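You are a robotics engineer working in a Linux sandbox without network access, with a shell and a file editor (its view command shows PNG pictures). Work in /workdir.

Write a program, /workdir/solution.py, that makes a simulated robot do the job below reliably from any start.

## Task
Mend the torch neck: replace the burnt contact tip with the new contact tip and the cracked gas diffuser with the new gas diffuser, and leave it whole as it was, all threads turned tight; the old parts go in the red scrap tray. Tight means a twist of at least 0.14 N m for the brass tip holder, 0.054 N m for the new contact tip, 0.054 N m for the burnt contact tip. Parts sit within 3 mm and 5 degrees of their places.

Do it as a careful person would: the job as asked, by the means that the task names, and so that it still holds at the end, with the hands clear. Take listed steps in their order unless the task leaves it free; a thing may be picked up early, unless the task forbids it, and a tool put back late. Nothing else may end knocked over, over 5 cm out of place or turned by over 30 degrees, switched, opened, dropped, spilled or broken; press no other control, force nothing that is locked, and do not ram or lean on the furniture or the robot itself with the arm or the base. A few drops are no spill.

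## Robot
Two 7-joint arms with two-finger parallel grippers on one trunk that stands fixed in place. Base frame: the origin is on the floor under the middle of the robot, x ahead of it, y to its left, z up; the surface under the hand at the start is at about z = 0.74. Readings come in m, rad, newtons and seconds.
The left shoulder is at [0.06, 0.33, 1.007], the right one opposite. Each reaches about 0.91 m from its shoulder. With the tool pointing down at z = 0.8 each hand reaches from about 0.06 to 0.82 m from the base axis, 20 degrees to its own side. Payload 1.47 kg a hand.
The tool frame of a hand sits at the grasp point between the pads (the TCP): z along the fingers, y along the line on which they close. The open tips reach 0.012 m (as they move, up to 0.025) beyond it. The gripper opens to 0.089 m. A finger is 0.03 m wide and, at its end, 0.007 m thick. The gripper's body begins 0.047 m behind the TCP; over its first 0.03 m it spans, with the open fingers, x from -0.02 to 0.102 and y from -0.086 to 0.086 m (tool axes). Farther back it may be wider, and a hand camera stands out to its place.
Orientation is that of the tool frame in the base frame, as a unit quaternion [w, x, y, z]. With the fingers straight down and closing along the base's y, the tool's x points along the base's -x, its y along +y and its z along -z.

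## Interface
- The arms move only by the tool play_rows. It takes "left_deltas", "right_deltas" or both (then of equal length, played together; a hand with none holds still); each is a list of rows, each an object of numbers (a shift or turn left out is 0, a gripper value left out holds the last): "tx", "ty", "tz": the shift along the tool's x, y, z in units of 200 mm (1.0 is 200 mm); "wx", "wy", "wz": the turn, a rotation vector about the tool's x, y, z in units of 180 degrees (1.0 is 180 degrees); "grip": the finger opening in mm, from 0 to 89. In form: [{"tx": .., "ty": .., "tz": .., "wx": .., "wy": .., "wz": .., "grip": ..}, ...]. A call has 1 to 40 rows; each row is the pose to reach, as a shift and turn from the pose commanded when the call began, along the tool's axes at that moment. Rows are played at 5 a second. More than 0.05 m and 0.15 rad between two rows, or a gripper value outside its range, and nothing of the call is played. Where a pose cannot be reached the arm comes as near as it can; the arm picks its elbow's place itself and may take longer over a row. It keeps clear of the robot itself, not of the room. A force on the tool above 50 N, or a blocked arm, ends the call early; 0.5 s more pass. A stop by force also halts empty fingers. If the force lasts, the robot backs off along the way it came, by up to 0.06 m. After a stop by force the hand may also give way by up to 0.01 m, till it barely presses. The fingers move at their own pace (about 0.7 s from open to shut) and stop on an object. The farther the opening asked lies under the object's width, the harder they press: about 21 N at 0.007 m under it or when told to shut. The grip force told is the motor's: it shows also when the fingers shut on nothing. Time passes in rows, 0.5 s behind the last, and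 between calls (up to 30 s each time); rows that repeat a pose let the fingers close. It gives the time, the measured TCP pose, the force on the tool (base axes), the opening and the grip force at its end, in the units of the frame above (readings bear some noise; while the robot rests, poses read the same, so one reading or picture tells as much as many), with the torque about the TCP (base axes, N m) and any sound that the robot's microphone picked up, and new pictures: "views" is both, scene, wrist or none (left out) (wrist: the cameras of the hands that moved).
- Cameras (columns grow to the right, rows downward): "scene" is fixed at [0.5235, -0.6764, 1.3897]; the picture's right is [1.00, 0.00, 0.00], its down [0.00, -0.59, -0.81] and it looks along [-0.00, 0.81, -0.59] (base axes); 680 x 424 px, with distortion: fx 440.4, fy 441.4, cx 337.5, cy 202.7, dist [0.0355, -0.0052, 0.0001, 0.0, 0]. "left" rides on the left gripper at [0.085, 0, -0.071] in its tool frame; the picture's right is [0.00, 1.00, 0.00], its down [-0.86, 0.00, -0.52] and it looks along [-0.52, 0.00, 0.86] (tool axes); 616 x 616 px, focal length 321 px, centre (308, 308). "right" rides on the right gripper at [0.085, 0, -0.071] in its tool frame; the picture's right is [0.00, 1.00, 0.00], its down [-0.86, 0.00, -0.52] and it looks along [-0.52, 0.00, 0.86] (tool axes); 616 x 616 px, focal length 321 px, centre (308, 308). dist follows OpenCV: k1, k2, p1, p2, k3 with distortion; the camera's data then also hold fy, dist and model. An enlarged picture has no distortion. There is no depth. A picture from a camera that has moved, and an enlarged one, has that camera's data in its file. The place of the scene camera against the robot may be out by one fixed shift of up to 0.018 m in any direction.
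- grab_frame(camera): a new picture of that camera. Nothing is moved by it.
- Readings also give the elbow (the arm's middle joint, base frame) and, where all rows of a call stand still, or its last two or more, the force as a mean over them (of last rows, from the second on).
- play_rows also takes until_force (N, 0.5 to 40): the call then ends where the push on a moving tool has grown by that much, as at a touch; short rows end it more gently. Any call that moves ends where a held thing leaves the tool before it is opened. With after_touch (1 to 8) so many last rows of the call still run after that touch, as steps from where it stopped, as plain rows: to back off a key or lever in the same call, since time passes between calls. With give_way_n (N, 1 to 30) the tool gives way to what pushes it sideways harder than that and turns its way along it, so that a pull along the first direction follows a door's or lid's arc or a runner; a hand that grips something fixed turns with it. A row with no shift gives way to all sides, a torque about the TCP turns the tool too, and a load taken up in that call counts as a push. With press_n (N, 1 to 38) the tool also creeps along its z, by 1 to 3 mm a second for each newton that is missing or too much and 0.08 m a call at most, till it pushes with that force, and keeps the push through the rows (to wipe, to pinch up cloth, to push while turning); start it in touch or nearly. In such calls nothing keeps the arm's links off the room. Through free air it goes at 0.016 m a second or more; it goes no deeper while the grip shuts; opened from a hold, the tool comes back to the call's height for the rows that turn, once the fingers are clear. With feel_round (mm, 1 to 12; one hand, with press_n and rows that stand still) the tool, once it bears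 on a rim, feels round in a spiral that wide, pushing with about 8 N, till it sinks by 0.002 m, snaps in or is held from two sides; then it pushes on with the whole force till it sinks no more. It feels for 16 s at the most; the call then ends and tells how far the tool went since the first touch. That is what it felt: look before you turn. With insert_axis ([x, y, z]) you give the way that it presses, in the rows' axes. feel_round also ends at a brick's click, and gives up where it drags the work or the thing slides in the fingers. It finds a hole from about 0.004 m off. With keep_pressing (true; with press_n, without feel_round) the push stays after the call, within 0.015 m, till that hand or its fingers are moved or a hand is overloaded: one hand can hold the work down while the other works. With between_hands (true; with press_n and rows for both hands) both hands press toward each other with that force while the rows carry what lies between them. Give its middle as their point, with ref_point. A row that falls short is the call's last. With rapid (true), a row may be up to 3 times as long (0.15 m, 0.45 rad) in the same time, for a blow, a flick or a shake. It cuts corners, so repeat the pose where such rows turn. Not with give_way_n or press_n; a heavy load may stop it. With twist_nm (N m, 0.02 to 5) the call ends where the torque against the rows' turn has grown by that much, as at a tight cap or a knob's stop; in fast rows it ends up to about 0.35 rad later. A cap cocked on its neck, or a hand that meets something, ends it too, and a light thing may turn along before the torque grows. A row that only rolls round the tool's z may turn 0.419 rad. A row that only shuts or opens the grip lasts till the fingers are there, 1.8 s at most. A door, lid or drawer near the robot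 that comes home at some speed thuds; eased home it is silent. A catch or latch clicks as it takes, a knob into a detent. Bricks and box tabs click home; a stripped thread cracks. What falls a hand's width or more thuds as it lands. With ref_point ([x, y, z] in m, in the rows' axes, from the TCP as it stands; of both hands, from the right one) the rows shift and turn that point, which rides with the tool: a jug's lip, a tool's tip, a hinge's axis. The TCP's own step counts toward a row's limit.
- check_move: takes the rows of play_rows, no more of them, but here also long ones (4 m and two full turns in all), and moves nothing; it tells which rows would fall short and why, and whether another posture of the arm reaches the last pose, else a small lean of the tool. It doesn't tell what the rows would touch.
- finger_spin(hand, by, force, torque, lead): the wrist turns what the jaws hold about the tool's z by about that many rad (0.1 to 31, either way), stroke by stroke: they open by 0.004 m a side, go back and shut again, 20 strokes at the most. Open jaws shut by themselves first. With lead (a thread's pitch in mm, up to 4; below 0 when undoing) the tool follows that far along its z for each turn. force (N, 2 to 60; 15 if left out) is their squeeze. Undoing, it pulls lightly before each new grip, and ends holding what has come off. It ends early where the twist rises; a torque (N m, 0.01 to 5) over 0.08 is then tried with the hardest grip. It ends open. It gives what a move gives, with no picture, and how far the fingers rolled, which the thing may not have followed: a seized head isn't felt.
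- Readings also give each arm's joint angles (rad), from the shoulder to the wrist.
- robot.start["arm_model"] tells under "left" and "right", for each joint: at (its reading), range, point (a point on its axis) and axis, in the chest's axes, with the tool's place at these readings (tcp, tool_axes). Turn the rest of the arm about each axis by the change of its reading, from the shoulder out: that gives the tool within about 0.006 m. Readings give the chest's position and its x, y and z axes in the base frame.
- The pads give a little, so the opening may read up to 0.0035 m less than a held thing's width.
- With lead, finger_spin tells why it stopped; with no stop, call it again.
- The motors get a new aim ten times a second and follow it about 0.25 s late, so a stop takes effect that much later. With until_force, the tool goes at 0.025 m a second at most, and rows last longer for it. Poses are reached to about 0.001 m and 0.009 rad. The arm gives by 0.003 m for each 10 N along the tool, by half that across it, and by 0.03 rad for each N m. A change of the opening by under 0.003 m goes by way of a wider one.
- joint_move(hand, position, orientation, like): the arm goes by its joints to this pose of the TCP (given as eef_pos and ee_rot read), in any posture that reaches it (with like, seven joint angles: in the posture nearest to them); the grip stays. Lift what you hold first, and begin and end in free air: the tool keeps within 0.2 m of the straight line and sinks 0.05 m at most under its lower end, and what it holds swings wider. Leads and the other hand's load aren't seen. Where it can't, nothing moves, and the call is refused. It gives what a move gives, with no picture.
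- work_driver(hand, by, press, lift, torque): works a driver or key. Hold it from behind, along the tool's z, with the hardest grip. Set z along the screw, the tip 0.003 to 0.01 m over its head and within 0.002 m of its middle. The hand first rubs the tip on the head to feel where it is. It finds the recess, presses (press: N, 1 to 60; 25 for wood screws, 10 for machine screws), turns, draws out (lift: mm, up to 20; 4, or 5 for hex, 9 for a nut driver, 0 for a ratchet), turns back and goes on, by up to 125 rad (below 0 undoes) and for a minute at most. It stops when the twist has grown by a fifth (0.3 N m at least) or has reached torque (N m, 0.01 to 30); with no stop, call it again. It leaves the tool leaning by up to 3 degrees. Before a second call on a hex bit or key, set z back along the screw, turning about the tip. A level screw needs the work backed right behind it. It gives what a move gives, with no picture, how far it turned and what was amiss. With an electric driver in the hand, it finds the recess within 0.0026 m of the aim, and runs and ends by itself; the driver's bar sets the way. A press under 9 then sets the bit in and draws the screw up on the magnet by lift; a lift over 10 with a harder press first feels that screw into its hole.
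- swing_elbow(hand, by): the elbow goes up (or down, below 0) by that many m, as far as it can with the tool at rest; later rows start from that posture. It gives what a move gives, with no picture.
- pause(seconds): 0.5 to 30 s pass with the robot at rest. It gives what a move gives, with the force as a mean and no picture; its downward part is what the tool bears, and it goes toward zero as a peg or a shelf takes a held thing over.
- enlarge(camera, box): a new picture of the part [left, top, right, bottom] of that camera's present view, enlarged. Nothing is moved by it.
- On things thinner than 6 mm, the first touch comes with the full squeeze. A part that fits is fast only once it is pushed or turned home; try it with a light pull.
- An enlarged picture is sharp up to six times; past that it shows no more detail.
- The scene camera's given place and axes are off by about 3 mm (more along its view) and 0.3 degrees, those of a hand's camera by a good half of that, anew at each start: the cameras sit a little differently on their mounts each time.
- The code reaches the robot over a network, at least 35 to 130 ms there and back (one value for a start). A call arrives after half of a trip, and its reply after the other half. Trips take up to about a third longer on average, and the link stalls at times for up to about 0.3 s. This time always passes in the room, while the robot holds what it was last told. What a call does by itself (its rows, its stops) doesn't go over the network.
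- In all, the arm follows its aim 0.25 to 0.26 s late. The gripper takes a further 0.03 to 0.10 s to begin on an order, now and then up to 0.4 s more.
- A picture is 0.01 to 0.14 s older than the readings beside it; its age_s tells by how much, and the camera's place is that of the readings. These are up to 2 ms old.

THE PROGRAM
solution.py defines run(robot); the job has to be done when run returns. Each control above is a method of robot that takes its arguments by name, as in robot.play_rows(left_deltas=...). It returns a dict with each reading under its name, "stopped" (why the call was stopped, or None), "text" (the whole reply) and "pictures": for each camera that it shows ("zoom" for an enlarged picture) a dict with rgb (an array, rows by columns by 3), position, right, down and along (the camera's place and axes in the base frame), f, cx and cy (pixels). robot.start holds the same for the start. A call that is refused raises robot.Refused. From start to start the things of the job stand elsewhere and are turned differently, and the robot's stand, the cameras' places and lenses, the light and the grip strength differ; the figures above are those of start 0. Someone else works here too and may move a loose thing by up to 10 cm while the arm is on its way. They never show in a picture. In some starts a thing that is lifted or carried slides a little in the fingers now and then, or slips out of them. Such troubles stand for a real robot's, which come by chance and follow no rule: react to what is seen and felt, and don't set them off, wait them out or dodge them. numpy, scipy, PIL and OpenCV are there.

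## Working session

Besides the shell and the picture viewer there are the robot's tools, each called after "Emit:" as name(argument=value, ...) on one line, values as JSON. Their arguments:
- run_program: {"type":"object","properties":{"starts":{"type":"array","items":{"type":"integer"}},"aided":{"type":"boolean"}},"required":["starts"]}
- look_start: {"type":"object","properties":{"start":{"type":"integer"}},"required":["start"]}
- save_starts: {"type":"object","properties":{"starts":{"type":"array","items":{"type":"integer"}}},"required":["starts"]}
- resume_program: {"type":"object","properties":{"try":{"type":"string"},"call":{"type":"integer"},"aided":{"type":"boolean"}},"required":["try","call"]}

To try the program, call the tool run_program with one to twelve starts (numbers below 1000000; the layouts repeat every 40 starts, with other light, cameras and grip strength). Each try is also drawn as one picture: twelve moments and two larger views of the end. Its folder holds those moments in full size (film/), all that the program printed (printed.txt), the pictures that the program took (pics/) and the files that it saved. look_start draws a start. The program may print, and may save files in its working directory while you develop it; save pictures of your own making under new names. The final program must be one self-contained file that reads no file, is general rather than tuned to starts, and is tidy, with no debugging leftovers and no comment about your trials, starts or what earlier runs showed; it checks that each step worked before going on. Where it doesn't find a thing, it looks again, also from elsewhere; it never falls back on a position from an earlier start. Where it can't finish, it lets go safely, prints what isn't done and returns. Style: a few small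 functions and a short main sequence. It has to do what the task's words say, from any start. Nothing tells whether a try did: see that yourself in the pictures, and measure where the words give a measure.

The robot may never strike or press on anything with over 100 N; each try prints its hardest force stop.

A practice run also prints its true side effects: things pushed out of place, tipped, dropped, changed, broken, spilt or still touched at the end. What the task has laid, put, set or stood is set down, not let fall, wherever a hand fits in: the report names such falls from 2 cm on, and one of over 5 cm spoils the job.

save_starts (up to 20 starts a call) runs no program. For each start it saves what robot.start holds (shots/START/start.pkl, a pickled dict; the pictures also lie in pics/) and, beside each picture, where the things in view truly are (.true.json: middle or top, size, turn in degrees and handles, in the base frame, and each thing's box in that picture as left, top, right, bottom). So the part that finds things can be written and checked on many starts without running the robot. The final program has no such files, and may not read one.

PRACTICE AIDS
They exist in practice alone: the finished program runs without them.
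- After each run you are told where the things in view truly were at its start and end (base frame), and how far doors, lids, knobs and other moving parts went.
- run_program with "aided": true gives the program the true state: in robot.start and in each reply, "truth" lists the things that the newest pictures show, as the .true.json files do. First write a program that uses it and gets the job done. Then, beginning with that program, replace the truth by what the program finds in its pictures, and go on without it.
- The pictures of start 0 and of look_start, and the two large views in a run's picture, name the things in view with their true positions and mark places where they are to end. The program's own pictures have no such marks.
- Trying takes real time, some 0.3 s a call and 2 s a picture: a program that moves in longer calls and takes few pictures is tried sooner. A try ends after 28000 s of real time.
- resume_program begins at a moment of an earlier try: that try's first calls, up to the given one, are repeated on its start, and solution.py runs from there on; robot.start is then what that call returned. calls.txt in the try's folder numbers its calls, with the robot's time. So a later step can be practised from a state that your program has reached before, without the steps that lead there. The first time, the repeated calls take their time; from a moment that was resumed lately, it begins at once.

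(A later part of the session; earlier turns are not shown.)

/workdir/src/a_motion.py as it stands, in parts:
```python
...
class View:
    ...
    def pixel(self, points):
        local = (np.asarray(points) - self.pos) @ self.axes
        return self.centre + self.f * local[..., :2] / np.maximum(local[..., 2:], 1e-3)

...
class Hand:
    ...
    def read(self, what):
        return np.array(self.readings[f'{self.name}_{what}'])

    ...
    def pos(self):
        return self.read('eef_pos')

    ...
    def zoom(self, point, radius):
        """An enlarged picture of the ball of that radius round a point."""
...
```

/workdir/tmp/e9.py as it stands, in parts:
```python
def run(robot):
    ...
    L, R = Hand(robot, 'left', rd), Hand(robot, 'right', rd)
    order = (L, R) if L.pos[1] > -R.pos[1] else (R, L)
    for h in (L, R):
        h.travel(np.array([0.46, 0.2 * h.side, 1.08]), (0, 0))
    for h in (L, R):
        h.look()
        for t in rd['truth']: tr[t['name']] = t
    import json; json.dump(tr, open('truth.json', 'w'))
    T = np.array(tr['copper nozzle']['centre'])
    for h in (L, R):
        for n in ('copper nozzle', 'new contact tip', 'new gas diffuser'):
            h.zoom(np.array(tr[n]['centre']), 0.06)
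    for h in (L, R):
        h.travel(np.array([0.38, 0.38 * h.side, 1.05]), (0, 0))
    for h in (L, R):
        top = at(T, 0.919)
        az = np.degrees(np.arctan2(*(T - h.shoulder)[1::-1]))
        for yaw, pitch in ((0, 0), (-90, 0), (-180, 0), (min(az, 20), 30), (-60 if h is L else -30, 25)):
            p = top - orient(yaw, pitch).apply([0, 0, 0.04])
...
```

View /workdir/tmp/m1.png

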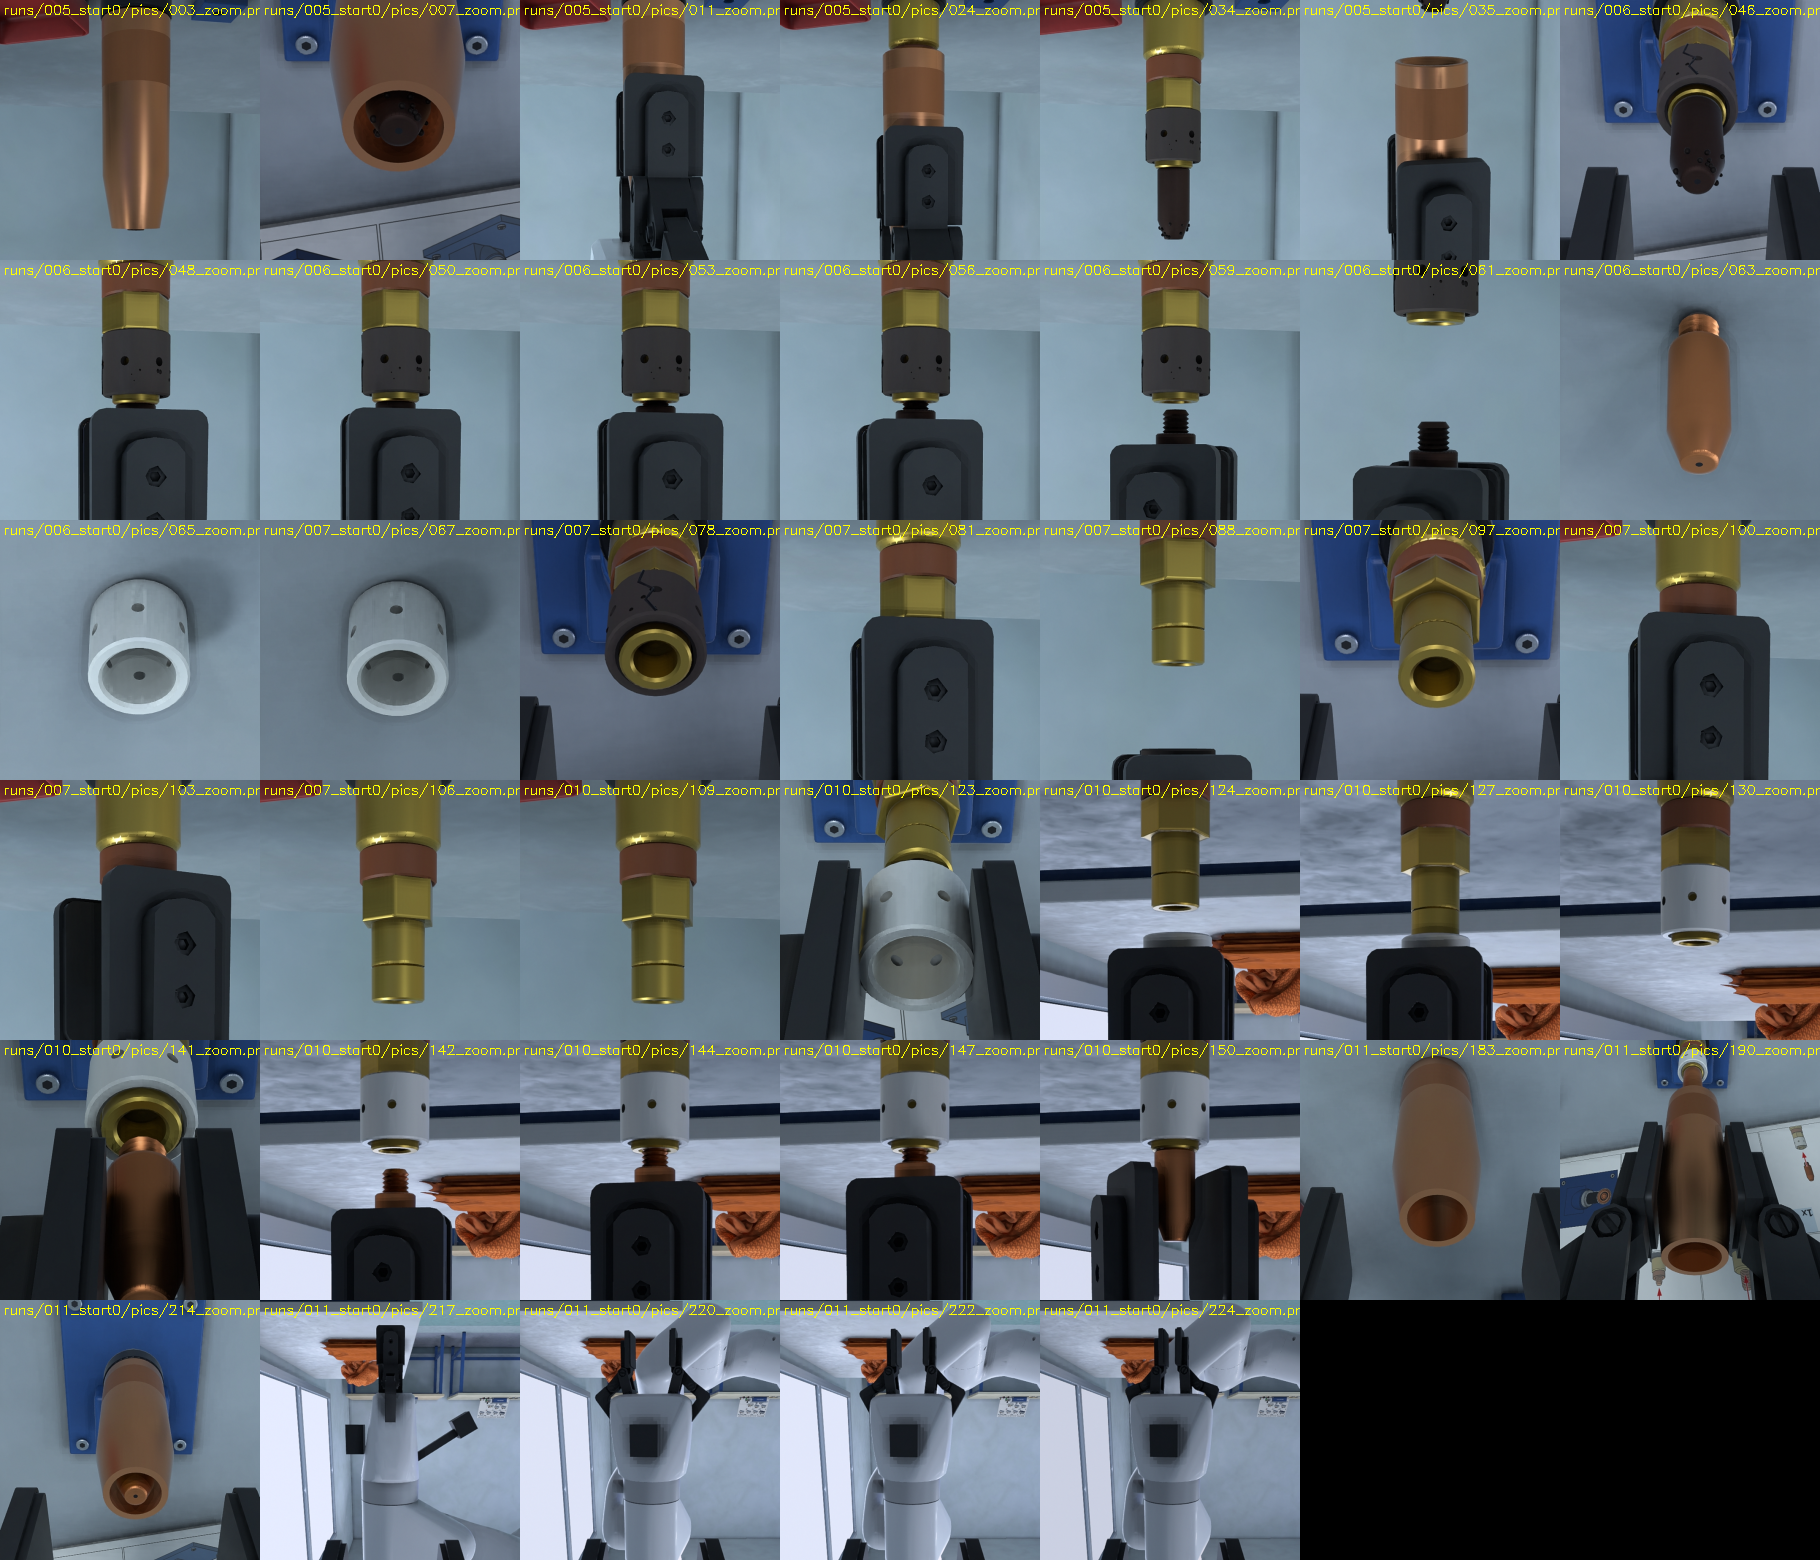

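```bash
cd /workdir && cat > tmp/ld.py <<'E'
import json, cv2, numpy as np, glob
np.set_printoptions(precision=4, suppress=True, linewidth=170)
def pic(f):
    d = json.load(open(f[:-4] + '.json'))
    d = {k: (np.array(v) if isinstance(v, list) else v) for k, v in d.items()}
    d['rgb'] = cv2.imread(f)[:, :, ::-1].copy()
    return d
def src(*names):
    g = {}
    exec(''.join(open(f'/workdir/src/{n}.py').read() + '\n\n' for n in names), g)
    return g
def draw(view, pts, col=(0, 255, 0), im=None, k=1):
    if im is None:
        im = np.clip(view.rgb[:, :, ::-1].astype(float) * 1.4, 0, 255).astype(np.uint8).copy()
        if k != 1: im = cv2.resize(im, None, fx=k, fy=k, interpolation=cv2.INTER_CUBIC)
    for p in view.pixel(pts):
        q = (p + 0.5) * k - 0.5
        cv2.circle(im, (int(round(q[0] * 16)), int(round(q[1] * 16))), 14, col, -1, cv2.LINE_AA, 4)
    return im
def sheet(ims, cols, S, out='/workdir/tmp/m1.png', labels=None):
    cs = []
    for i, im in enumerate(ims):
        k = S / max(im.shape[:2]); im = cv2.resize(im, None, fx=k, fy=k, interpolation=cv2.INTER_AREA)
        c = np.zeros((S, S, 3), np.uint8); c[:im.shape[0], :im.shape[1]] = im[:S, :S]
        if labels: cv2.putText(c, str(labels[i]), (3, 14), 0, 0.45, (0, 255, 255), 1)
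        cs.append(c)
    while len(cs) % cols: cs.append(np.zeros((S, S, 3), np.uint8))
    cv2.imwrite(out, np.vstack([np.hstack(cs[i:i + cols]) for i in range(0, len(cs), cols)]))
E
python - <<'E'
import sys; sys.path.insert(0,'tmp')
from ld import *
fs=['006_start0/pics/063','006_start0/pics/065','005_start0/pics/007','007_start0/pics/097','010_start0/pics/123','010_start0/pics/141']
ims=[np.clip(cv2.imread(f'runs/{f}_zoom.png')*1.5,0,255).astype(np.uint8) for f in fs]
print([i.shape for i in ims])
for f in fs: print(open(f'runs/{f}_zoom.json').read())
sheet(ims,3,616,labels=fs)
E
```

```text
[(616, 616, 3), (616, 616, 3), (616, 616, 3), (616, 616, 3), (616, 616, 3), (616, 616, 3)]
{"position": [0.4068, 0.3105, 0.8572], "right": [-0.0001, 1.0, 0.0003], "down": [0.4043, -0.0002, 0.9147], "along": [0.9147, 0.0002, -0.4043], "f": 1903.7, "cx": 319.8, "cy": 829.2, "age_s": 0.03}
{"position": [0.5016, 0.1966, 0.8778], "right": [1.0, 0.0023, -0.0025], "down": [0.0035, -0.5561, 0.8311], "along": [0.0005, -0.8311, -0.5561], "f": 1903.7, "cx": 308.0, "cy": 823.3, "age_s": 0.021}
{"position": [0.5101, -0.0014, 1.0301], "right": [-0.0041, 1.0, 0.0058], "down": [0.8598, 0.0005, 0.5107], "along": [0.5107, 0.0072, -0.8598], "f": 1903.7, "cx": 313.9, "cy": 94.8, "age_s": 0.02}
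{"position": [0.5119, 0.0008, 1.009], "right": [0.0051, 1.0, -0.0034], "down": [0.857, -0.0026, 0.5151], "along": [0.5151, -0.0055, -0.8571], "f": 1903.7, "cx": 313.9, "cy": 236.9, "age_s": 0.038}
{"position": [0.5093, -0.0011, 1.0039], "right": [-0.0032, 1.0, -0.0022], "down": [0.8569, 0.0039, 0.5155], "along": [0.5155, -0.0001, -0.8569], "f": 1609.6, "cx": 305.5, "cy": 35.1, "age_s": 0.045}
{"position": [0.5096, 0.0002, 1.0083], "right": [0.004, 1.0, -0.0023], "down": [0.8567, -0.0023, 0.5157], "along": [0.5157, -0.004, -0.8567], "f": 1903.7, "cx": 319.8, "cy": 23.7, "age_s": 0.037}
```

View /workdir/tmp/m1.png

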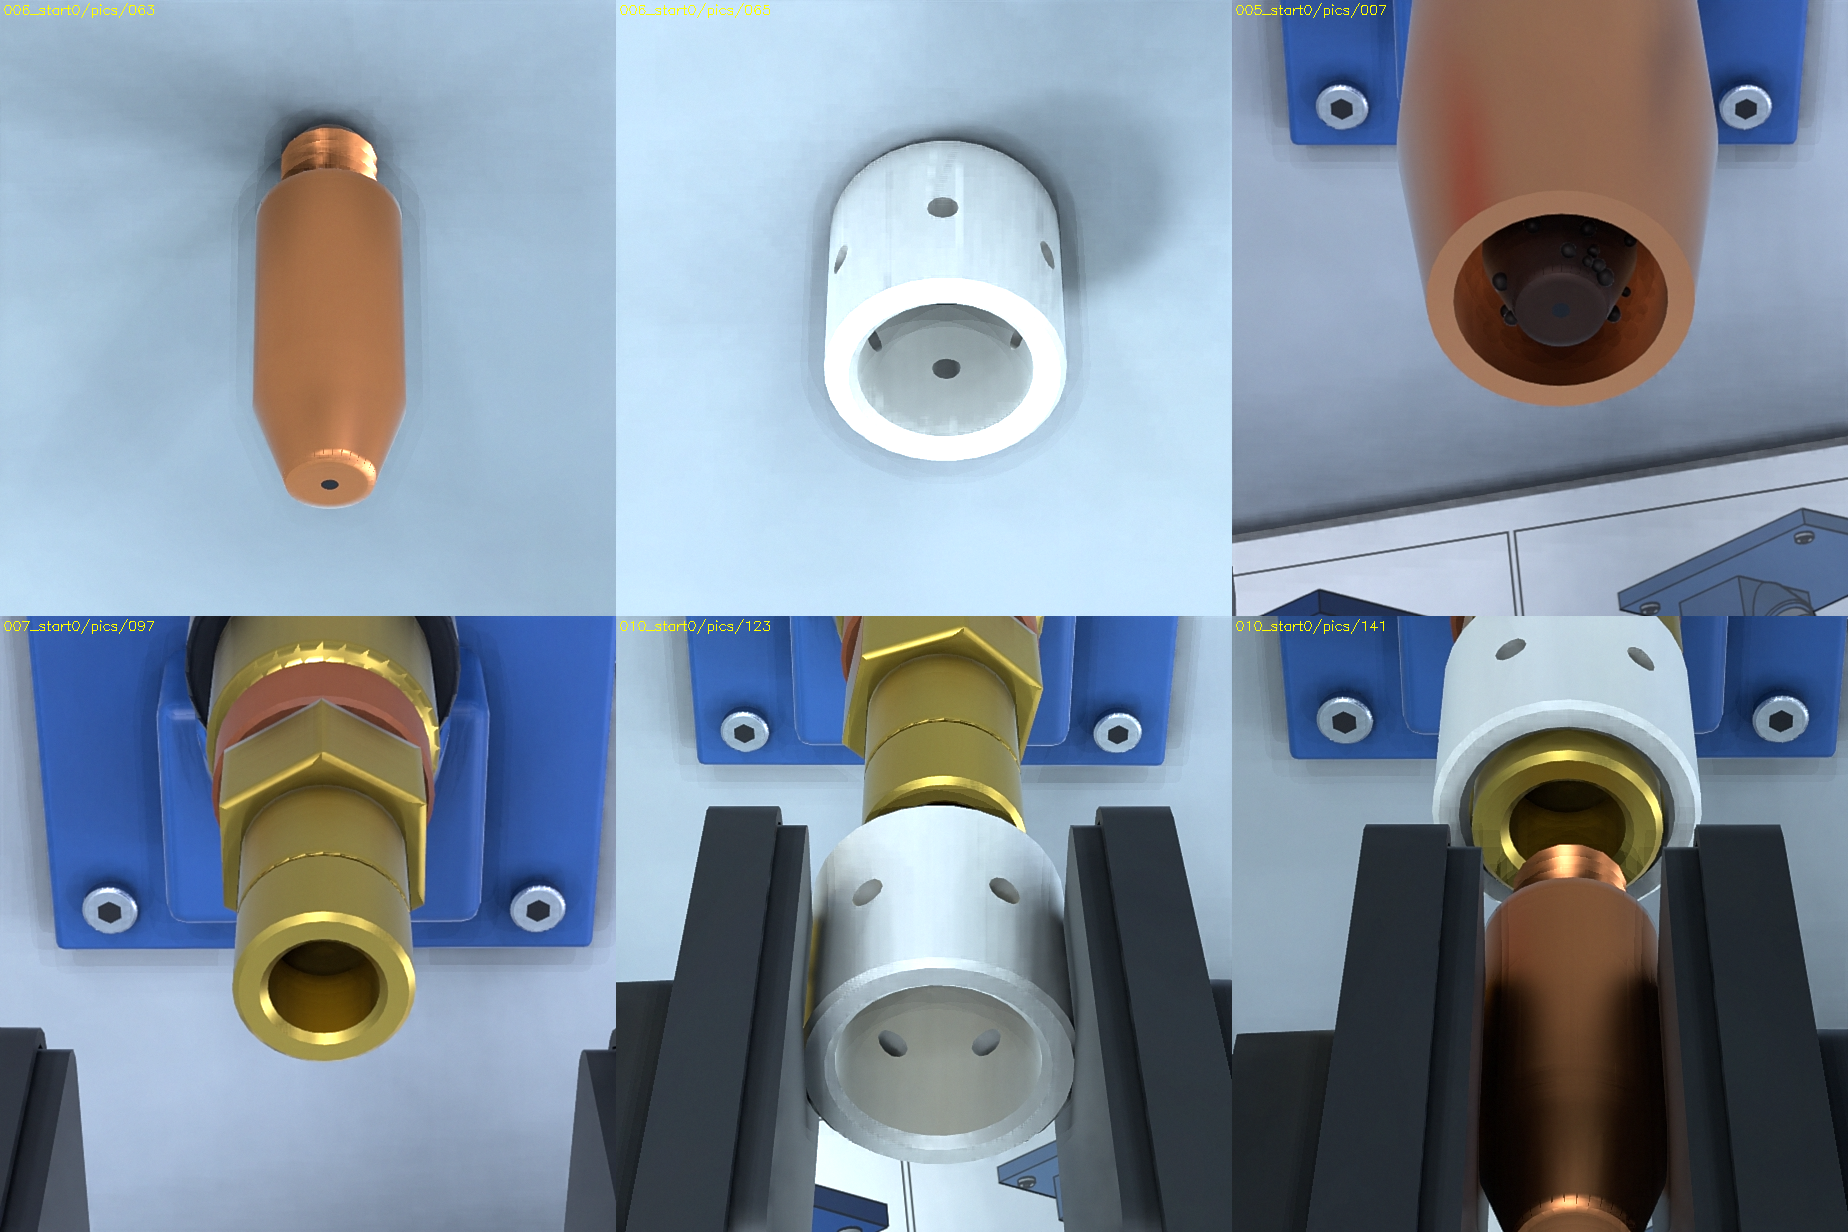

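```bash
cd /workdir && cat > src/a_base.py <<'E'
"""Mends the torch neck: swaps the contact tip and the gas diffuser and tightens every thread."""
from collections import namedtuple
from functools import cached_property
from itertools import product

import cv2
import numpy as np
from scipy import ndimage
from scipy.optimize import least_squares
from scipy.spatial.transform import Rotation as Rot

UP = np.array([0.0, 0.0, 1.0])
DOWN = Rot.from_quat([0, 1, 0, 0])
TABLE = 0.74
TRAVEL_Z = 1.0

Pose = namedtuple('Pose', 'middle axis')


class Stuck(Exception):
    """A step cannot be finished."""


def orient(yaw, pitch=0.0):
    """Tool orientation: turned by yaw about the vertical, leaning by pitch toward its camera (degrees)."""
    return Rot.from_euler('ZY', [yaw, -pitch], degrees=True) * DOWN


def at(point, z):
    return np.array([point[0], point[1], z])


def apart(a, b):
    return float(np.hypot(a[0] - b[0], a[1] - b[1]))


def unit(vectors):
    return vectors / np.maximum(np.linalg.norm(vectors, axis=-1, keepdims=True), 1e-12)


def heading(degrees):
    return np.array([np.cos(np.radians(degrees)), np.sin(np.radians(degrees)), 0.0])
E
cat > src/b_vision.py <<'E'
class View:
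    """A picture with the place and axes of its camera; offset is the mount's error in the camera's axes."""

    def __init__(self, picture, offset=np.zeros(3)):
        self.rgb, self.f = picture['rgb'], picture['f']
        self.centre = np.array([picture['cx'], picture['cy']]) - 0.5
        self.axes = np.array([picture['right'], picture['down'], picture['along']]).T
        self.pos = picture['position'] + self.axes @ offset
        self.widened = {}

    def pixel(self, points):
        local = (np.asarray(points) - self.pos) @ self.axes
        return self.centre + self.f * local[..., :2] / np.maximum(local[..., 2:], 1e-3)

    def ground(self, pixels, z):
        """Where the rays through these pixels meet the level z."""
        flat = (np.asarray(pixels, float) - self.centre) / self.f
        rays = np.concatenate([flat, np.ones_like(flat[..., :1])], -1) @ self.axes.T
        return self.pos + rays * (z - self.pos[2]) / np.minimum(rays[..., 2:], -1e-3)

    def inside(self, pixels, margin=2):
        return np.all((pixels > margin) & (pixels < np.array(self.rgb.shape[1::-1]) - 1 - margin), axis=-1)

    @cached_property
    def smooth(self):
        return cv2.GaussianBlur(np.sqrt(self.rgb.astype(np.float32) + 4), (0, 0), 1.1)

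    def sample(self, pixels):
        return cv2.remap(self.smooth, pixels.astype(np.float32), None, cv2.INTER_CUBIC, borderMode=cv2.BORDER_REPLICATE)

    @cached_property
    def ridges(self):
        """For eight directions, how clearly each pixel lies on an edge that faces that way (0 to 1)."""
        gx, gy = cv2.Sobel(self.smooth, -1, 1, 0), cv2.Sobel(self.smooth, -1, 0, 1)
        xx, xy, yy = (gx * gx).sum(2), (gx * gy).sum(2), (gy * gy).sum(2)
        maps = []
        for angle in np.arange(8) * 22.5:
            c, s, _ = heading(angle).tolist()
            across = np.sqrt(np.abs(c * c * xx + 2 * c * s * xy + s * s * yy))
            along = np.sqrt(np.abs(xx + yy - across ** 2))
            line = cv2.line(np.zeros((5, 5), np.uint8), (round(2 - 2 * c), round(2 - 2 * s)),
                            (round(2 + 2 * c), round(2 + 2 * s)), 1)
            clear = np.maximum(across - 1.2 * along - 0.5, 0) / (across + 0.7)
            maps.append(clear * (across >= cv2.dilate(across, line)))
        return maps

    def edge_score(self, pixels, normals, slack):
        """How well these pixels lie on edges with these normals, give or take slack pixels."""
        if slack not in self.widened:
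            box = np.ones((2 * slack + 1,) * 2, np.uint8)
            self.widened[slack] = np.array([np.pad(cv2.blur(cv2.dilate(m, box), (slack | 1,) * 2), 1) for m in self.ridges])
        maps = self.widened[slack]
        way = np.round(np.arctan2(normals[:, 1], normals[:, 0]) * 8 / np.pi).astype(int) % 8
        u, v = (np.clip(pixels[..., i] + 1.5, 0, maps.shape[2 - i] - 1).astype(np.int32) for i in (0, 1))
        return maps[way, v, u].mean(-1)


class Shape:
    """A turned body, given by the corners (radius, height) of its half section in mm, anticlockwise."""

    def __init__(self, *corners):
        corners = np.array(corners, float)
        self.radius, self.length = corners.max(0) / 1000
        self.section = np.zeros((int(self.length * 2e4) + 3, int(self.radius * 2e4) + 3), np.uint8)
        cv2.fillPoly(self.section, [np.round(corners * 20 + [0, 1]).astype(np.int32)], 1)
        self.section = cv2.erode(self.section, np.ones((5, 5), np.uint8), borderValue=0)
        self.corners = corners / 1000 - [0, self.length / 2]
        self.faces = unit(np.roll(self.corners, -1, 0) - self.corners)[:, ::-1] * [1, -1]

    def hides(self, points, eye):
        steps = np.r_[0.0003, 0.0006, np.arange(0.001, self.length + self.radius, 0.0007)]
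        rays = points[:, None] + unit(eye - points)[:, None] * steps[:, None]
        rows = np.clip((rays[..., 2] + self.length / 2) * 2e4 + 1, 0, self.section.shape[0] - 1).astype(int)
        columns = np.minimum(np.hypot(rays[..., 0], rays[..., 1]) * 2e4, self.section.shape[1] - 1).astype(int)
        return self.section[rows, columns].any(1)

    def edges(self, pose, eye):
        """Points along the outline and the sharp rims as seen from eye, and their directions."""
        toward = eye - pose.middle
        front = unit(toward - (toward @ pose.axis) * pose.axis + 1e-9)
        frame = np.array([front, np.cross(pose.axis, front), pose.axis])
        eye, spacing, points, ways = frame @ toward, self.radius / 8, [], []
        for i, (r, z) in enumerate(self.corners):
            before, after = self.faces[i - 1], self.faces[i]
            turn = np.linspace(0, 2 * np.pi, max(12, int(2 * np.pi * r / spacing)), endpoint=False)
            c, s = np.cos(turn), np.sin(turn)
            facing = [n[0] * (eye[0] * c - r) + n[1] * (eye[2] - z) > 0 for n in (before, after)]
            edge = (facing[0] != facing[1]) | (facing[0] & (before @ after < 0.3))
            points.append(np.c_[r * c, r * s, z + 0 * c][edge])
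            ways.append(np.c_[-s, c, 0 * c][edge])
            run = self.corners[(i + 1) % len(self.corners)] - (r, z)
            grazing = (r - after[1] / max(after[0], 1e-6) * (eye[2] - z)) / eye[0]
            count = int(np.linalg.norm(run) / spacing * unit(eye)[0])
            for side in (-1, 1) if after[0] > 0.5 and abs(grazing) < 1 and count else ():
                outward = np.array([[grazing, side * np.sqrt(1 - grazing ** 2), 0], UP])
                points.append(((r, z) + np.outer(np.arange(count) + 0.5, run / count)) @ outward)
                ways.append(np.tile(unit(run) @ outward, (count, 1)))
        points, ways = np.vstack(points), np.vstack(ways)
        shown = ~self.hides(points, eye)
        return pose.middle + points[shown] @ frame, ways[shown] @ frame


def shifts(*vectors):
    return np.c_[np.reshape(vectors, (-1, 3)), np.zeros((len(vectors), 3))]


def turns(*vectors):
    return np.roll(shifts(*vectors), 3, axis=1)


def moved(pose, motion):
    return Pose(pose.middle + motion[:3], Rot.from_rotvec(motion[3:]).apply(pose.axis))


def outline(shape, view, pose, motions):
    """The shape's edge pixels, their normals, and how each pixel goes with each of the motions."""
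    points, ways = shape.edges(pose, view.pos)
    pixels = view.pixel(points)
    normals = unit(view.pixel(points + 1e-4 * ways) - pixels)[:, ::-1] * [1, -1]
    nudges = motions[:, None, :3] + np.cross(motions[:, None, 3:], points - pose.middle)
    return pixels, normals, (view.pixel(points + 0.01 * nudges) - pixels) / 0.01


def search(shape, view, pose, motions):
    """The pose, within the span of the motions, whose outline lies best on the picture's edges."""
    window, gone = np.inf, np.zeros(len(motions))
    while window > 3:
        pixels, normals, flow = outline(shape, view, pose, motions)
        _, spans, ways = np.linalg.svd((flow * normals).sum(2).T / np.sqrt(len(pixels)), full_matrices=False)
        reach = np.minimum(1.3 * spans, window)
        slack = next(s for s in (1, 2, 4, 8, 16, 32, 64) if np.prod(2 * (reach // s) + 1) < 6000)
        grid = np.array(list(product(*(np.arange(-(r // slack), r // slack + 1) for r in reach))))
        grid = grid * slack / spans @ ways
        grid = grid[np.abs(grid + gone).max(1) < 1.1]
        every = slice(None, None, 1 + len(pixels) // 150)
        tried = pixels[every].astype(np.float32) + np.tensordot(grid.astype(np.float32), flow[:, every].astype(np.float32), 1)
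        best = grid[np.argmax(view.edge_score(tried, normals[every], slack) - 0.01 * ((grid + gone) ** 2).sum(1))]
        pose, gone, window = moved(pose, best @ motions), gone + best, min(3 * slack, window / 2)
    return pose


def polish(shape, view, pose, motions):
    """Pull the outline onto the nearest edges; returns the pose and how well it is borne out (0 to 1)."""
    gone = np.zeros(len(motions))
    for reach in (5, 4, 3, 2.5, 2.5):
        pixels, normals, flow = outline(shape, view, pose, motions)
        steps = np.arange(-reach - 0.5, reach + 0.6, 0.25)
        colours = view.sample(pixels[:, None] + steps[:, None] * normals[:, None])
        slopes = np.linalg.norm(colours[:, 4:] - colours[:, :-4], axis=2)
        peak = slopes.argmax(1)
        found = (peak > 0) & (peak < slopes.shape[1] - 1) & view.inside(pixels)
        weights = found * slopes.max(1) ** 2 / (slopes.max(1) ** 2 + 0.04)
        effect, misses = (flow * normals).sum(2).T, steps[peak + 2]
        change = np.zeros(len(motions))
        for _ in range(6):
            trust = 0.3 * weights / (1 + ((misses - effect @ change) / (reach / 4)) ** 2)
            change = np.linalg.solve(effect.T * trust @ effect + np.eye(len(motions)), effect.T * trust @ misses - gone)
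        pose, gone = moved(pose, change @ motions), gone + change
    pixels, normals, _ = outline(shape, view, pose, motions)
    return pose, float(view.edge_score(pixels, normals, 2))


def fit(shape, view, pose, wide, fine=np.zeros((0, 6))):
    """Find a shape near a pose: searched for along the wide motions, then polished along the fine ones too."""
    return polish(shape, view, search(shape, view, pose, wide), np.vstack([wide, fine]))


NOZZLE_SHAPE = Shape((10.6, 0), (13, 0), (13, 62), (9.7, 81), (7.8, 81), (10.6, 62))
DIFFUSER_SHAPE = Shape((7.7, 0), (9, 0), (9.5, 0.5), (9.5, 17.5), (9, 18), (7.7, 18), (7.2, 17.5), (7.2, 0.5))
TIP_SHAPE = Shape((0.7, 0), (3.2, 0), (3.8, 0.7), (3.8, 7), (5.5, 7), (6, 7.5), (6, 27), (3.6, 32.5), (3, 33), (0.7, 33))
E
cat > tmp/v1.py <<'E'
import sys, time; sys.path.insert(0,'tmp')
from ld import *
globals().update(src('a_base','b_vision'))
ims=[];lab=[]
E3=np.eye(3)
tests=[('006_start0/pics/063',TIP_SHAPE,[0.532,0.311,0.7565]),('006_start0/pics/065',DIFFUSER_SHAPE,[0.503,0.086,0.749]),('012_start0/pics/052',NOZZLE_SHAPE,[.595,0,.8785]),('012_start0/pics/070',NOZZLE_SHAPE,[.595,0,.8785]),('005_start0/pics/003',NOZZLE_SHAPE,[.595,0,.8785]),('010_start0/pics/123',DIFFUSER_SHAPE,[.594,0,.912])]
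for f,sh,m in tests:
    v=View(pic(f'runs/{f}_zoom.png')); t=time.time()
    p,s=fit(sh,v,Pose(np.array(m),UP),shifts(*(0.008*E3)))
    print(f,p.middle,s,time.time()-t)
    ims.append(draw(v,sh.edges(p,v.pos)[0])); lab.append(f)
sheet(ims,3,616,labels=lab)
E
python tmp/v1.py
```

```text
006_start0/pics/063 [0.5306 0.3113 0.7568] 0.6292147636413574 0.2691206932067871
006_start0/pics/065 [0.5032 0.09   0.7549] 0.73680579662323 0.1534433364868164
012_start0/pics/052 [0.5934 0.0009 0.8787] 0.5923010110855103 0.17445826530456543
012_start0/pics/070 [0.5931 0.0005 0.8768] 0.5496909022331238 0.198638916015625
005_start0/pics/003 [0.5942 0.007  0.8793] 0.6724926233291626 0.15592718124389648
010_start0/pics/123 [0.5901 0.0002 0.916 ] 0.6893370747566223 0.1627497673034668
```

View /workdir/tmp/m1.png

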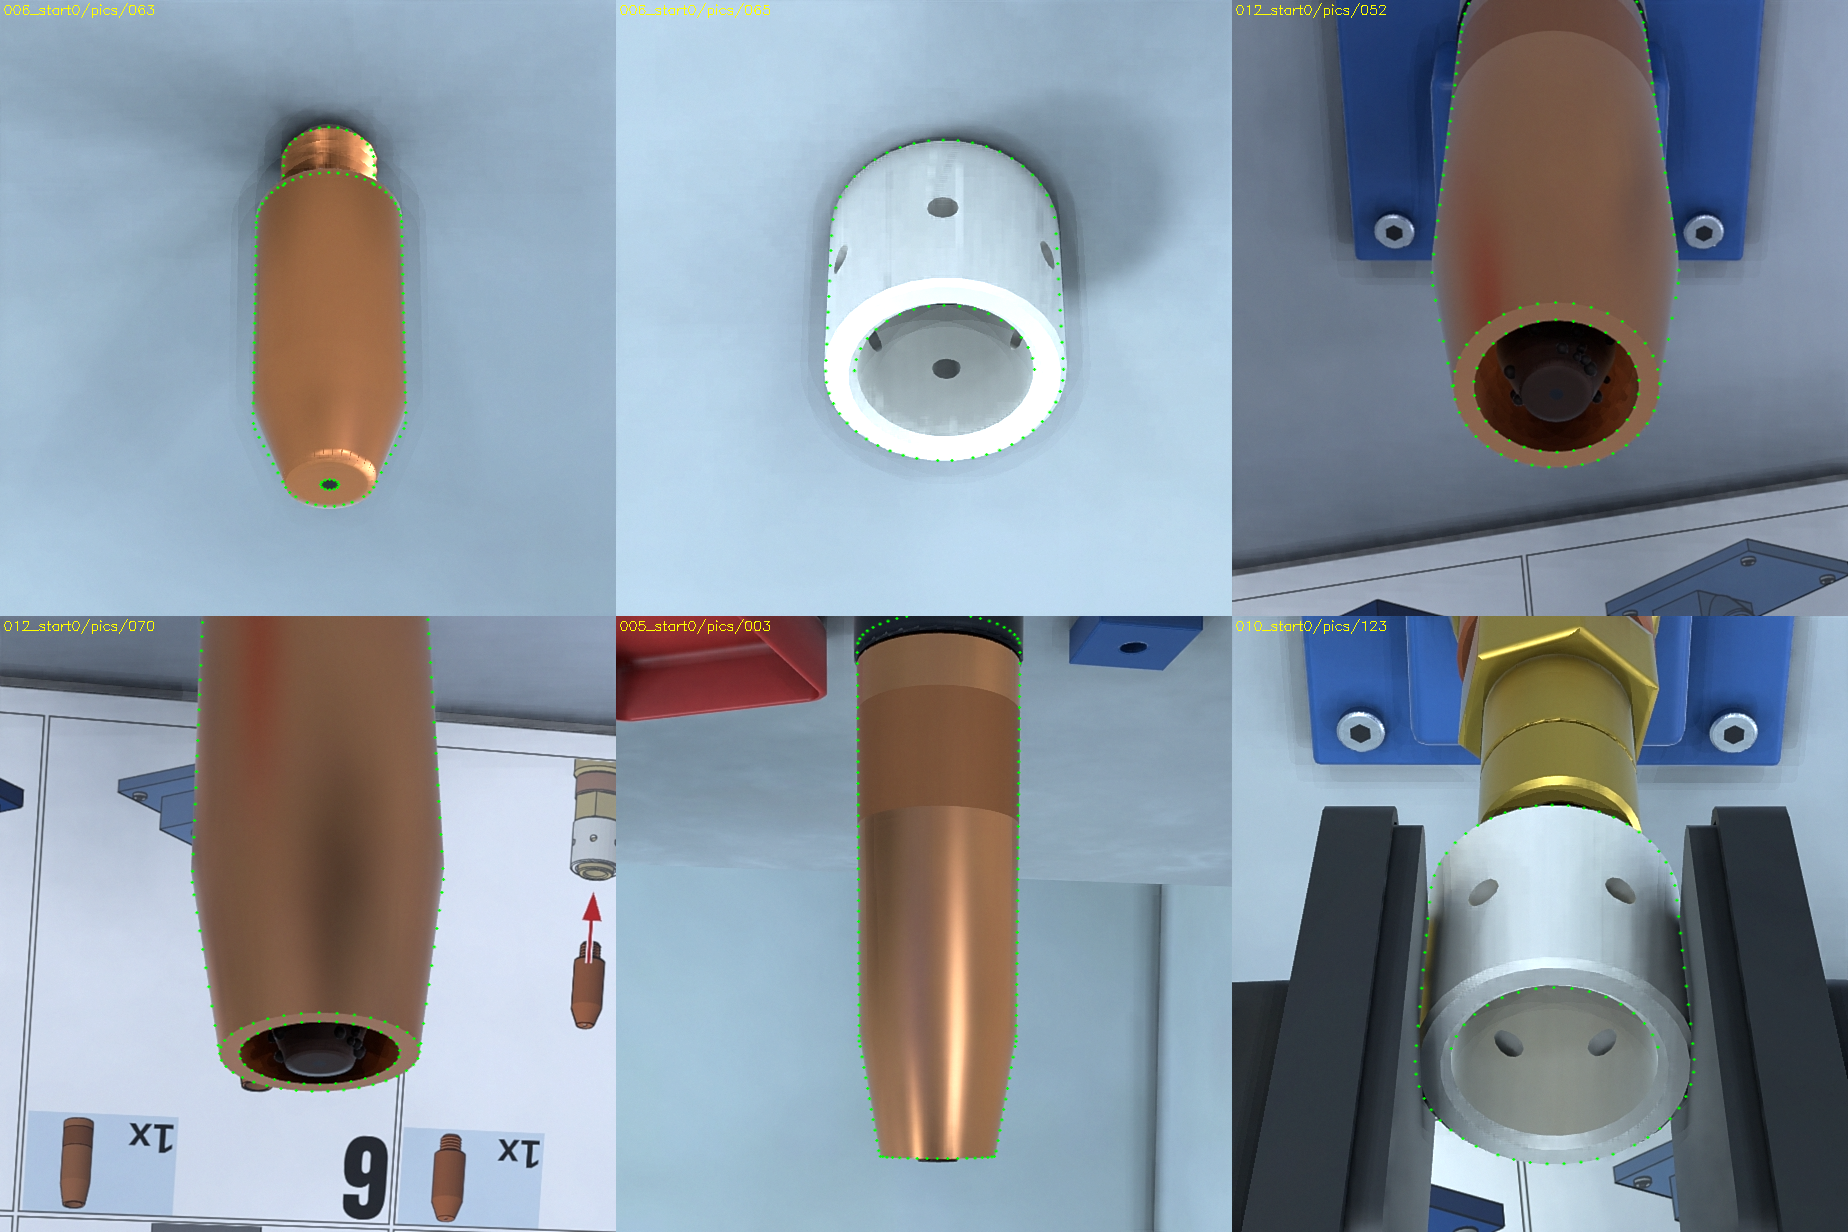

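```bash
cd /workdir && cat > tmp/ba.py <<'E'
import sys, time, pickle; sys.path.insert(0,'tmp')
from ld import *
from scipy.spatial import cKDTree
globals().update(src('a_base','b_vision'))
E3=np.eye(3)
def noz(d): R,zc,ro,ri,L=d; return Shape((10.6,0),(R,0),(R,zc),(ro,L),(ri,L),(10.6,zc))
def dif(d): R,c,ri,L=d; return Shape((ri+c,0),(R-c,0),(R,c),(R,L-c),(R-c,L),(ri+c,L),(ri,L-c),(ri,c))
def tip(d): rs,zs,R,zc,rt,L,c=d; return Shape((.7,0),(rs-.6,0),(rs,.7),(rs,zs),(R-c,zs),(R,zs+c),(R,zc),(rt,L-.5),(rt-.6,L),(.7,L))
MK={'n':noz,'d':dif,'t':tip}
dims={'n':np.array([13,62,9.7,7.8,81.]),'d':np.array([9.6,.5,7.2,18.]),'t':np.array([3.8,7,6,26,3.6,33,.5])}
dsig={'n':np.array([.5,2,.5,.5,.5]),'d':np.array([.5,.2,.5,.5]),'t':np.array([.3,.5,.3,2,.3,.5,.2])}
NM={'n':'copper nozzle','t':'new contact tip','d':'new gas diffuser'}
obs=[];feet={}
for s in (0,2,17,22,24,25,28,31):
    tr=json.load(open(f'runs/012_start{s}/truth.json'))
    calls=open(f'runs/012_start{s}/calls.txt').read().split('\n')
    fs=sorted(glob.glob(f'runs/012_start{s}/pics/*zoom.png'))
    for k in 'ntd': feet[s,k]=at(tr[NM[k]]['centre'],0.838 if k=='n' else 0.74)
    for i,f in enumerate(fs):
        n=int(f.split('/')[-1][:3]); line=[c for c in calls if c.split() and c.split()[0].strip(':.').isdigit() and int(c.split()[0].strip(':.'))==n][0]
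        h='left' if 'left' in line else 'right'
        k='ntd'[i%3] if i<6 else 'n'
        if s==17 and k=='t': continue
        obs.append(dict(s=s,h=h,k=k,f=f,far=i<6))
    if s==0: print(line)
for f,k in (('006_start0/pics/063','t'),('006_start0/pics/065','d'),('007_start0/pics/067','d'),('005_start0/pics/003','n')):
    obs.append(dict(s=0,h='left',k=k,f=f'runs/{f}_zoom.png',far=False))
truth={k:v.copy() for k,v in feet.items()}
mounts={(o['s'],o['h']):np.zeros(6) for o in obs}
def mk(o,m):
    v=o['v']; v.pos=o['p0']+o['a0']@m[:3]; v.axes=o['a0']@Rot.from_rotvec(m[3:]).as_matrix(); return v
def pose(sh,foot): return Pose(foot+UP*sh.length/2,UP)
def model(sh,v,p):
    px,n,_=outline(sh,v,p,np.zeros((1,6))); return px,n
def dist(t,nt,px,n):
    i=cKDTree(np.c_[px,20*n*np.sign(n@[.6,.8])[:,None]]).query(np.c_[t,20*nt*np.sign(nt@[.6,.8])[:,None]])[1]
    return ((t-px[i])*n[i]).sum(1)*np.sign((n[i]*nt).sum(1))
def targets(sh,v,p,reach):
    px,n=model(sh,v,p); st=np.arange(-reach-.5,reach+.6,.25)
    c=v.sample(px[:,None]+st[:,None]*n[:,None]); sl=np.linalg.norm(c[:,4:]-c[:,:-4],axis=2); pk=sl.argmax(1)
    ok=(pk>0)&(pk<sl.shape[1]-1)&v.inside(px)&(sl.max(1)>.15)
    return (px+st[pk+2][:,None]*n)[ok],n[ok]
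keep=[]
for o in obs:
    v=o['v']=View(pic(o['f'])); o['p0'],o['a0']=v.pos.copy(),v.axes.copy()
    sh=MK[o['k']](dims[o['k']]); o['pose'],sc=fit(sh,v,pose(sh,feet[o['s'],o['k']]),shifts(*(0.008*E3)))
    if sc>0.4: keep.append(o)
    else: print('drop',o['f'],o['k'],round(sc,2))
    v.widened={}; del v.__dict__['ridges']; v.rgb=np.zeros((*v.rgb.shape[:2],0))
obs=keep
idx={};n=0
for k in dims: idx[k]=n; n+=len(dims[k])
for k in mounts: idx[k]=n; n+=6
for k in feet: idx[k]=n; n+=3
d0={k:v.copy() for k,v in dims.items()}
for it in range(5):
    H=np.zeros((n,n)); g=np.zeros(n); SH={k:MK[k](dims[k]) for k in dims}
    SP={k:[MK[k](dims[k]+.1*e) for e in np.eye(len(dims[k]))] for k in dims}; res=[]
    for o in obs:
        k=o['k']; sh=SH[k]; m=mounts[o['s'],o['h']]; ft=feet[o['s'],k]
        v=mk(o,np.zeros(6)); o['pose'],_sc=o['pose'],0
        if it==0: t,nt=targets(sh,v,o['pose'],4)
        else:
            v=mk(o,m); p=pose(sh,ft)
            class V2(View):
                def edge_score(s,*a): return 0
            v.__class__=V2
            p,_=polish(sh,v,search and p,shifts(*(0.003*E3))); t,nt=targets(sh,v,p,3)
        v=mk(o,m); px,nn=model(sh,v,pose(sh,ft))
        base=Pose(*pose(sh,ft)); r=dist(t,nt,px,nn)
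        if it==0:
            px1,nn1,fl=outline(sh,v,o['pose'],shifts(*E3)); v0=mk(o,np.zeros(6)); 
        J=[];cols=[]
        ref=o['pose'] if it==0 else base
        v=mk(o,m); r0=dist(t,nt,*model(sh,v,ref))
        for j in range(3): J.append((dist(t,nt,*model(sh,v,Pose(ref.middle+1e-4*E3[j],UP)))-r0)/1e-4); cols.append(idx[o['s'],k]+j)
        r=r0+np.array(J).T@(base.middle-ref.middle)
        for j,s2 in enumerate(SP[k]): J.append(np.clip((dist(t,nt,*model(s2,v,Pose(ref.middle+UP*(s2.length-sh.length)/2,UP)))-r0)/.1,-25,25)); cols.append(idx[k]+j)
        for j in range(6):
            e=np.eye(6)[j]*(1e-4 if j<3 else 5e-4); J.append((dist(t,nt,*model(sh,mk(o,m+e),ref))-r0)/e[j]); cols.append(idx[o['s'],o['h']]+j)
        J=np.array(J).T
        # each view has its own pose noise of 0.12 mm, marginalised
        Jv=J[:,:3]; rr=r-Jv@np.linalg.lstsq(Jv,r,rcond=None)[0]; w=1/(1+(rr/.8)**2)*.5
        A=np.c_[J,Jv]; Hh=A.T*w@A; Hh[-3:,-3:]+=E3/1.2e-4**2; gg=A.T*w@r
        K=Hh[:-3,-3:]@np.linalg.inv(Hh[-3:,-3:]); H[np.ix_(cols,cols)]+=Hh[:-3,:-3]-K@Hh[-3:,:-3]; g[cols]+=gg[:-3]-K@gg[-3:]
        res.append((np.median(abs(r)),np.median(abs(rr))))
    def prior(i,val,sig): 
        ii=np.arange(i,i+len(val)); H[ii,ii]+=1/sig**2; g[ii]+=val/sig**2
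    for k in dims: prior(idx[k],dims[k]-d0[k],dsig[k])
    for k in mounts: prior(idx[k],mounts[k],np.array([.003]*3+[.003]*3))
    for k in feet: prior(idx[k],feet[k]-truth[k],np.array([.0003,.0003,.0002 if k[1]=='n' else .00005]))
    dx=-np.linalg.solve(H,g)
    for k in dims: dims[k]=dims[k]+dx[idx[k]:idx[k]+len(dims[k])]
    for k in mounts: mounts[k]=mounts[k]+dx[idx[k]:idx[k]+6]
    for k in feet: feet[k]=feet[k]+dx[idx[k]:idx[k]+3]
    print(it,np.median(res,0),{k:v.round(2) for k,v in dims.items()})
for k in mounts: print(k,(mounts[k][:3]*1000).round(2),np.degrees(mounts[k][3:]).round(2))
for s in (0,2,17,22,24,25,28,31): print(s,[((feet[s,k]-truth[s,k])*1000).round(2) for k in 'ntd'])
print('mean mount',np.mean(list(mounts.values()),0)*1000)
pickle.dump(mounts,open('tmp/mounts.pkl','wb'))
E
time python tmp/ba.py
```

```text
Traceback (most recent call last):
  File "/workdir/tmp/ba.py", line 20, in <module>
    n=int(f.split('/')[-1][:3]); line=[c for c in calls if c.split() and c.split()[0].strip(':.').isdigit() and int(c.split()[0].strip(':.'))==n][0]
                                      ~~~~~~~~~~~~~~~~~~~~~~~~~~~~~~~~~~~~~~~~~~~~~~~~~~~~~~~~~~~~~~~~~~~~~~~~~~~~~~~~~~~~~~~~~~~~~~~~~~~~~~~~~~~^^^
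IndexError: list index out of range

real	0m0.473s
user	0m0.577s
sys	0m0.056s
```

```bash
cd /workdir && head -24 runs/012_start0/calls.txt | cut -c1-150
```

```text
1 1.1 s play_rows
2 2.5 s play_rows
3 2.6 s grab_frame
4 2.7 s grab_frame
5 2.7 s enlarge
6 2.8 s enlarge
7 2.9 s enlarge
8 3.0 s enlarge
9 3.0 s enlarge
10 3.1 s enlarge
11 4.7 s play_rows
12 6.4 s play_rows
13 10.0 s play_rows
14 11.6 s play_rows
15 12.3 s play_rows
16 12.4 s enlarge
17 13.6 s play_rows
18 16.1 s play_rows
19 16.8 s play_rows
20 17.6 s play_rows
21 18.4 s play_rows
22 19.2 s play_rows
23 19.9 s play_rows
24 20.0 s enlarge
```

```bash
cd /workdir && python - <<'E'
s=open('tmp/ba.py').read()
a=s.index("        n=int(f.split"); b=s.index("        k='ntd'[i%3]")
s=s[:a]+"        h=(['left']*3+['right']*3+[l.split()[0] for l in open(f'runs/012_start{s}/printed.txt') if ('True' in l or 'False' in l) and l.split()[0] in ('left','right')])[i]\n"+s[b:]
s=s.replace("    if s==0: print(line)\n","")
open('tmp/ba.py','w').write(s)
E
time python tmp/ba.py
```

```text
drop runs/012_start0/pics/009_zoom.png t 0.0
drop runs/012_start2/pics/005_zoom.png n 0.32
drop runs/012_start22/pics/005_zoom.png n 0.27
drop runs/012_start22/pics/010_zoom.png d 0.0
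drop runs/012_start24/pics/008_zoom.png n 0.32
drop runs/012_start31/pics/008_zoom.png n 0.38
0 [8.619  0.6029] {'n': array([13.38, 61.38,  9.93,  7.85, 82.07]), 'd': array([ 9.92,  0.78,  7.31, 18.68]), 't': array([ 3.72,  7.02,  5.9 , 25.43,  3.54, 32.98,  0.55])}
1 [1.3838 0.3825] {'n': array([13.42, 60.73,  9.94,  7.89, 81.78]), 'd': array([ 9.93,  1.1 ,  7.3 , 19.2 ]), 't': array([ 3.66,  7.17,  5.89, 25.61,  3.51, 33.24,  0.58])}
2 [1.2392 0.349 ] {'n': array([13.43, 60.09,  9.94,  7.9 , 81.2 ]), 'd': array([ 9.94,  1.09,  7.3 , 19.13]), 't': array([ 3.63,  7.15,  5.87, 25.61,  3.52, 33.26,  0.56])}
3 [1.1571 0.3166] {'n': array([13.44, 59.62,  9.95,  7.91, 80.81]), 'd': array([ 9.95,  0.94,  7.31, 18.81]), 't': array([ 3.6 ,  7.12,  5.86, 25.61,  3.51, 33.27,  0.56])}
4 [1.0912 0.2992] {'n': array([13.45, 59.49,  9.95,  7.91, 80.75]), 'd': array([ 9.96,  0.89,  7.31, 18.72]), 't': array([ 3.6 ,  7.08,  5.86, 25.59,  3.51, 33.26,  0.56])}
(0, 'left') [-1.02 -0.44  2.07] [-0.07  0.04 -0.05]
(0, 'right') [-1.44  1.19 -3.36] [-0.04  0.11 -0.1 ]
(2, 'left') [ 0.56  0.55 -1.99] [ 0.22 -0.06  0.15]
(2, 'right') [ 0.99  1.1  -1.37] [-0.05  0.03  0.02]
(17, 'left') [1.7  0.05 2.82] [ 0.14  0.06 -0.08]
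(17, 'right') [-2.03  1.24  1.11] [-0.06 -0.03  0.07]
(22, 'left') [-1.14  0.28 -0.73] [ 0.13  0.   -0.26]
(22, 'right') [-1.34  2.77  3.61] [-0.06 -0.2  -0.  ]
(24, 'left') [-1.54  0.55  3.78] [ 0.21 -0.07  0.24]
(24, 'right') [-0.54  2.34 -4.04] [ 0.15 -0.1   0.01]
(25, 'left') [ 1.46 -0.27  4.63] [0.21 0.06 0.05]
(25, 'right') [-0.15  0.16 -1.41] [-0.01 -0.03  0.23]
(28, 'left') [-0.01 -1.12  1.11] [-0.26 -0.01  0.11]
(28, 'right') [-0.95 -0.5  -0.11] [ 0.08  0.06 -0.07]
(31, 'left') [-0.89 -3.29  0.54] [-0.02  0.07 -0.09]
(31, 'right') [ 0.16  2.04 -3.  ] [ 0.25  0.21 -0.02]
0 [array([-0.48, -0.25,  0.98]), array([-1.12, -0.54,  0.01]), array([-0.6 , -0.8 ,  0.08])]
2 [array([0.17, 0.33, 0.47]), array([ 0.39, -0.49,  0.02]), array([0.26, 0.2 , 0.  ])]
17 [array([0.27, 0.03, 0.2 ]), array([0., 0., 0.]), array([-0.25, -0.56, -0.01])]
22 [array([ 0.45, -0.61,  0.75]), array([ 0.41, -0.33,  0.01]), array([ 0.03, -0.3 , -0.  ])]
24 [array([-0.1 ,  0.11,  1.2 ]), array([-0.11, -0.13,  0.02]), array([-0.6 , -0.17,  0.  ])]
25 [array([0.14, 0.08, 0.36]), array([-0.25, -0.15, -0.  ]), array([ 0.22,  0.07, -0.02])]
28 [array([-0.01, -0.39,  0.55]), array([-0.14, -0.71, -0.01]), array([-0.16, -0.59, -0.  ])]
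31 [array([ 0.17, -0.07,  0.78]), array([ 0.31, -0.22,  0.02]), array([-0.33,  0.  , -0.02])]
mean mount [-0.3869  0.4148  0.2292  0.8839  0.1705  0.2206]
real	0m33.940s
user	0m43.030s
sys	0m1.715s
```

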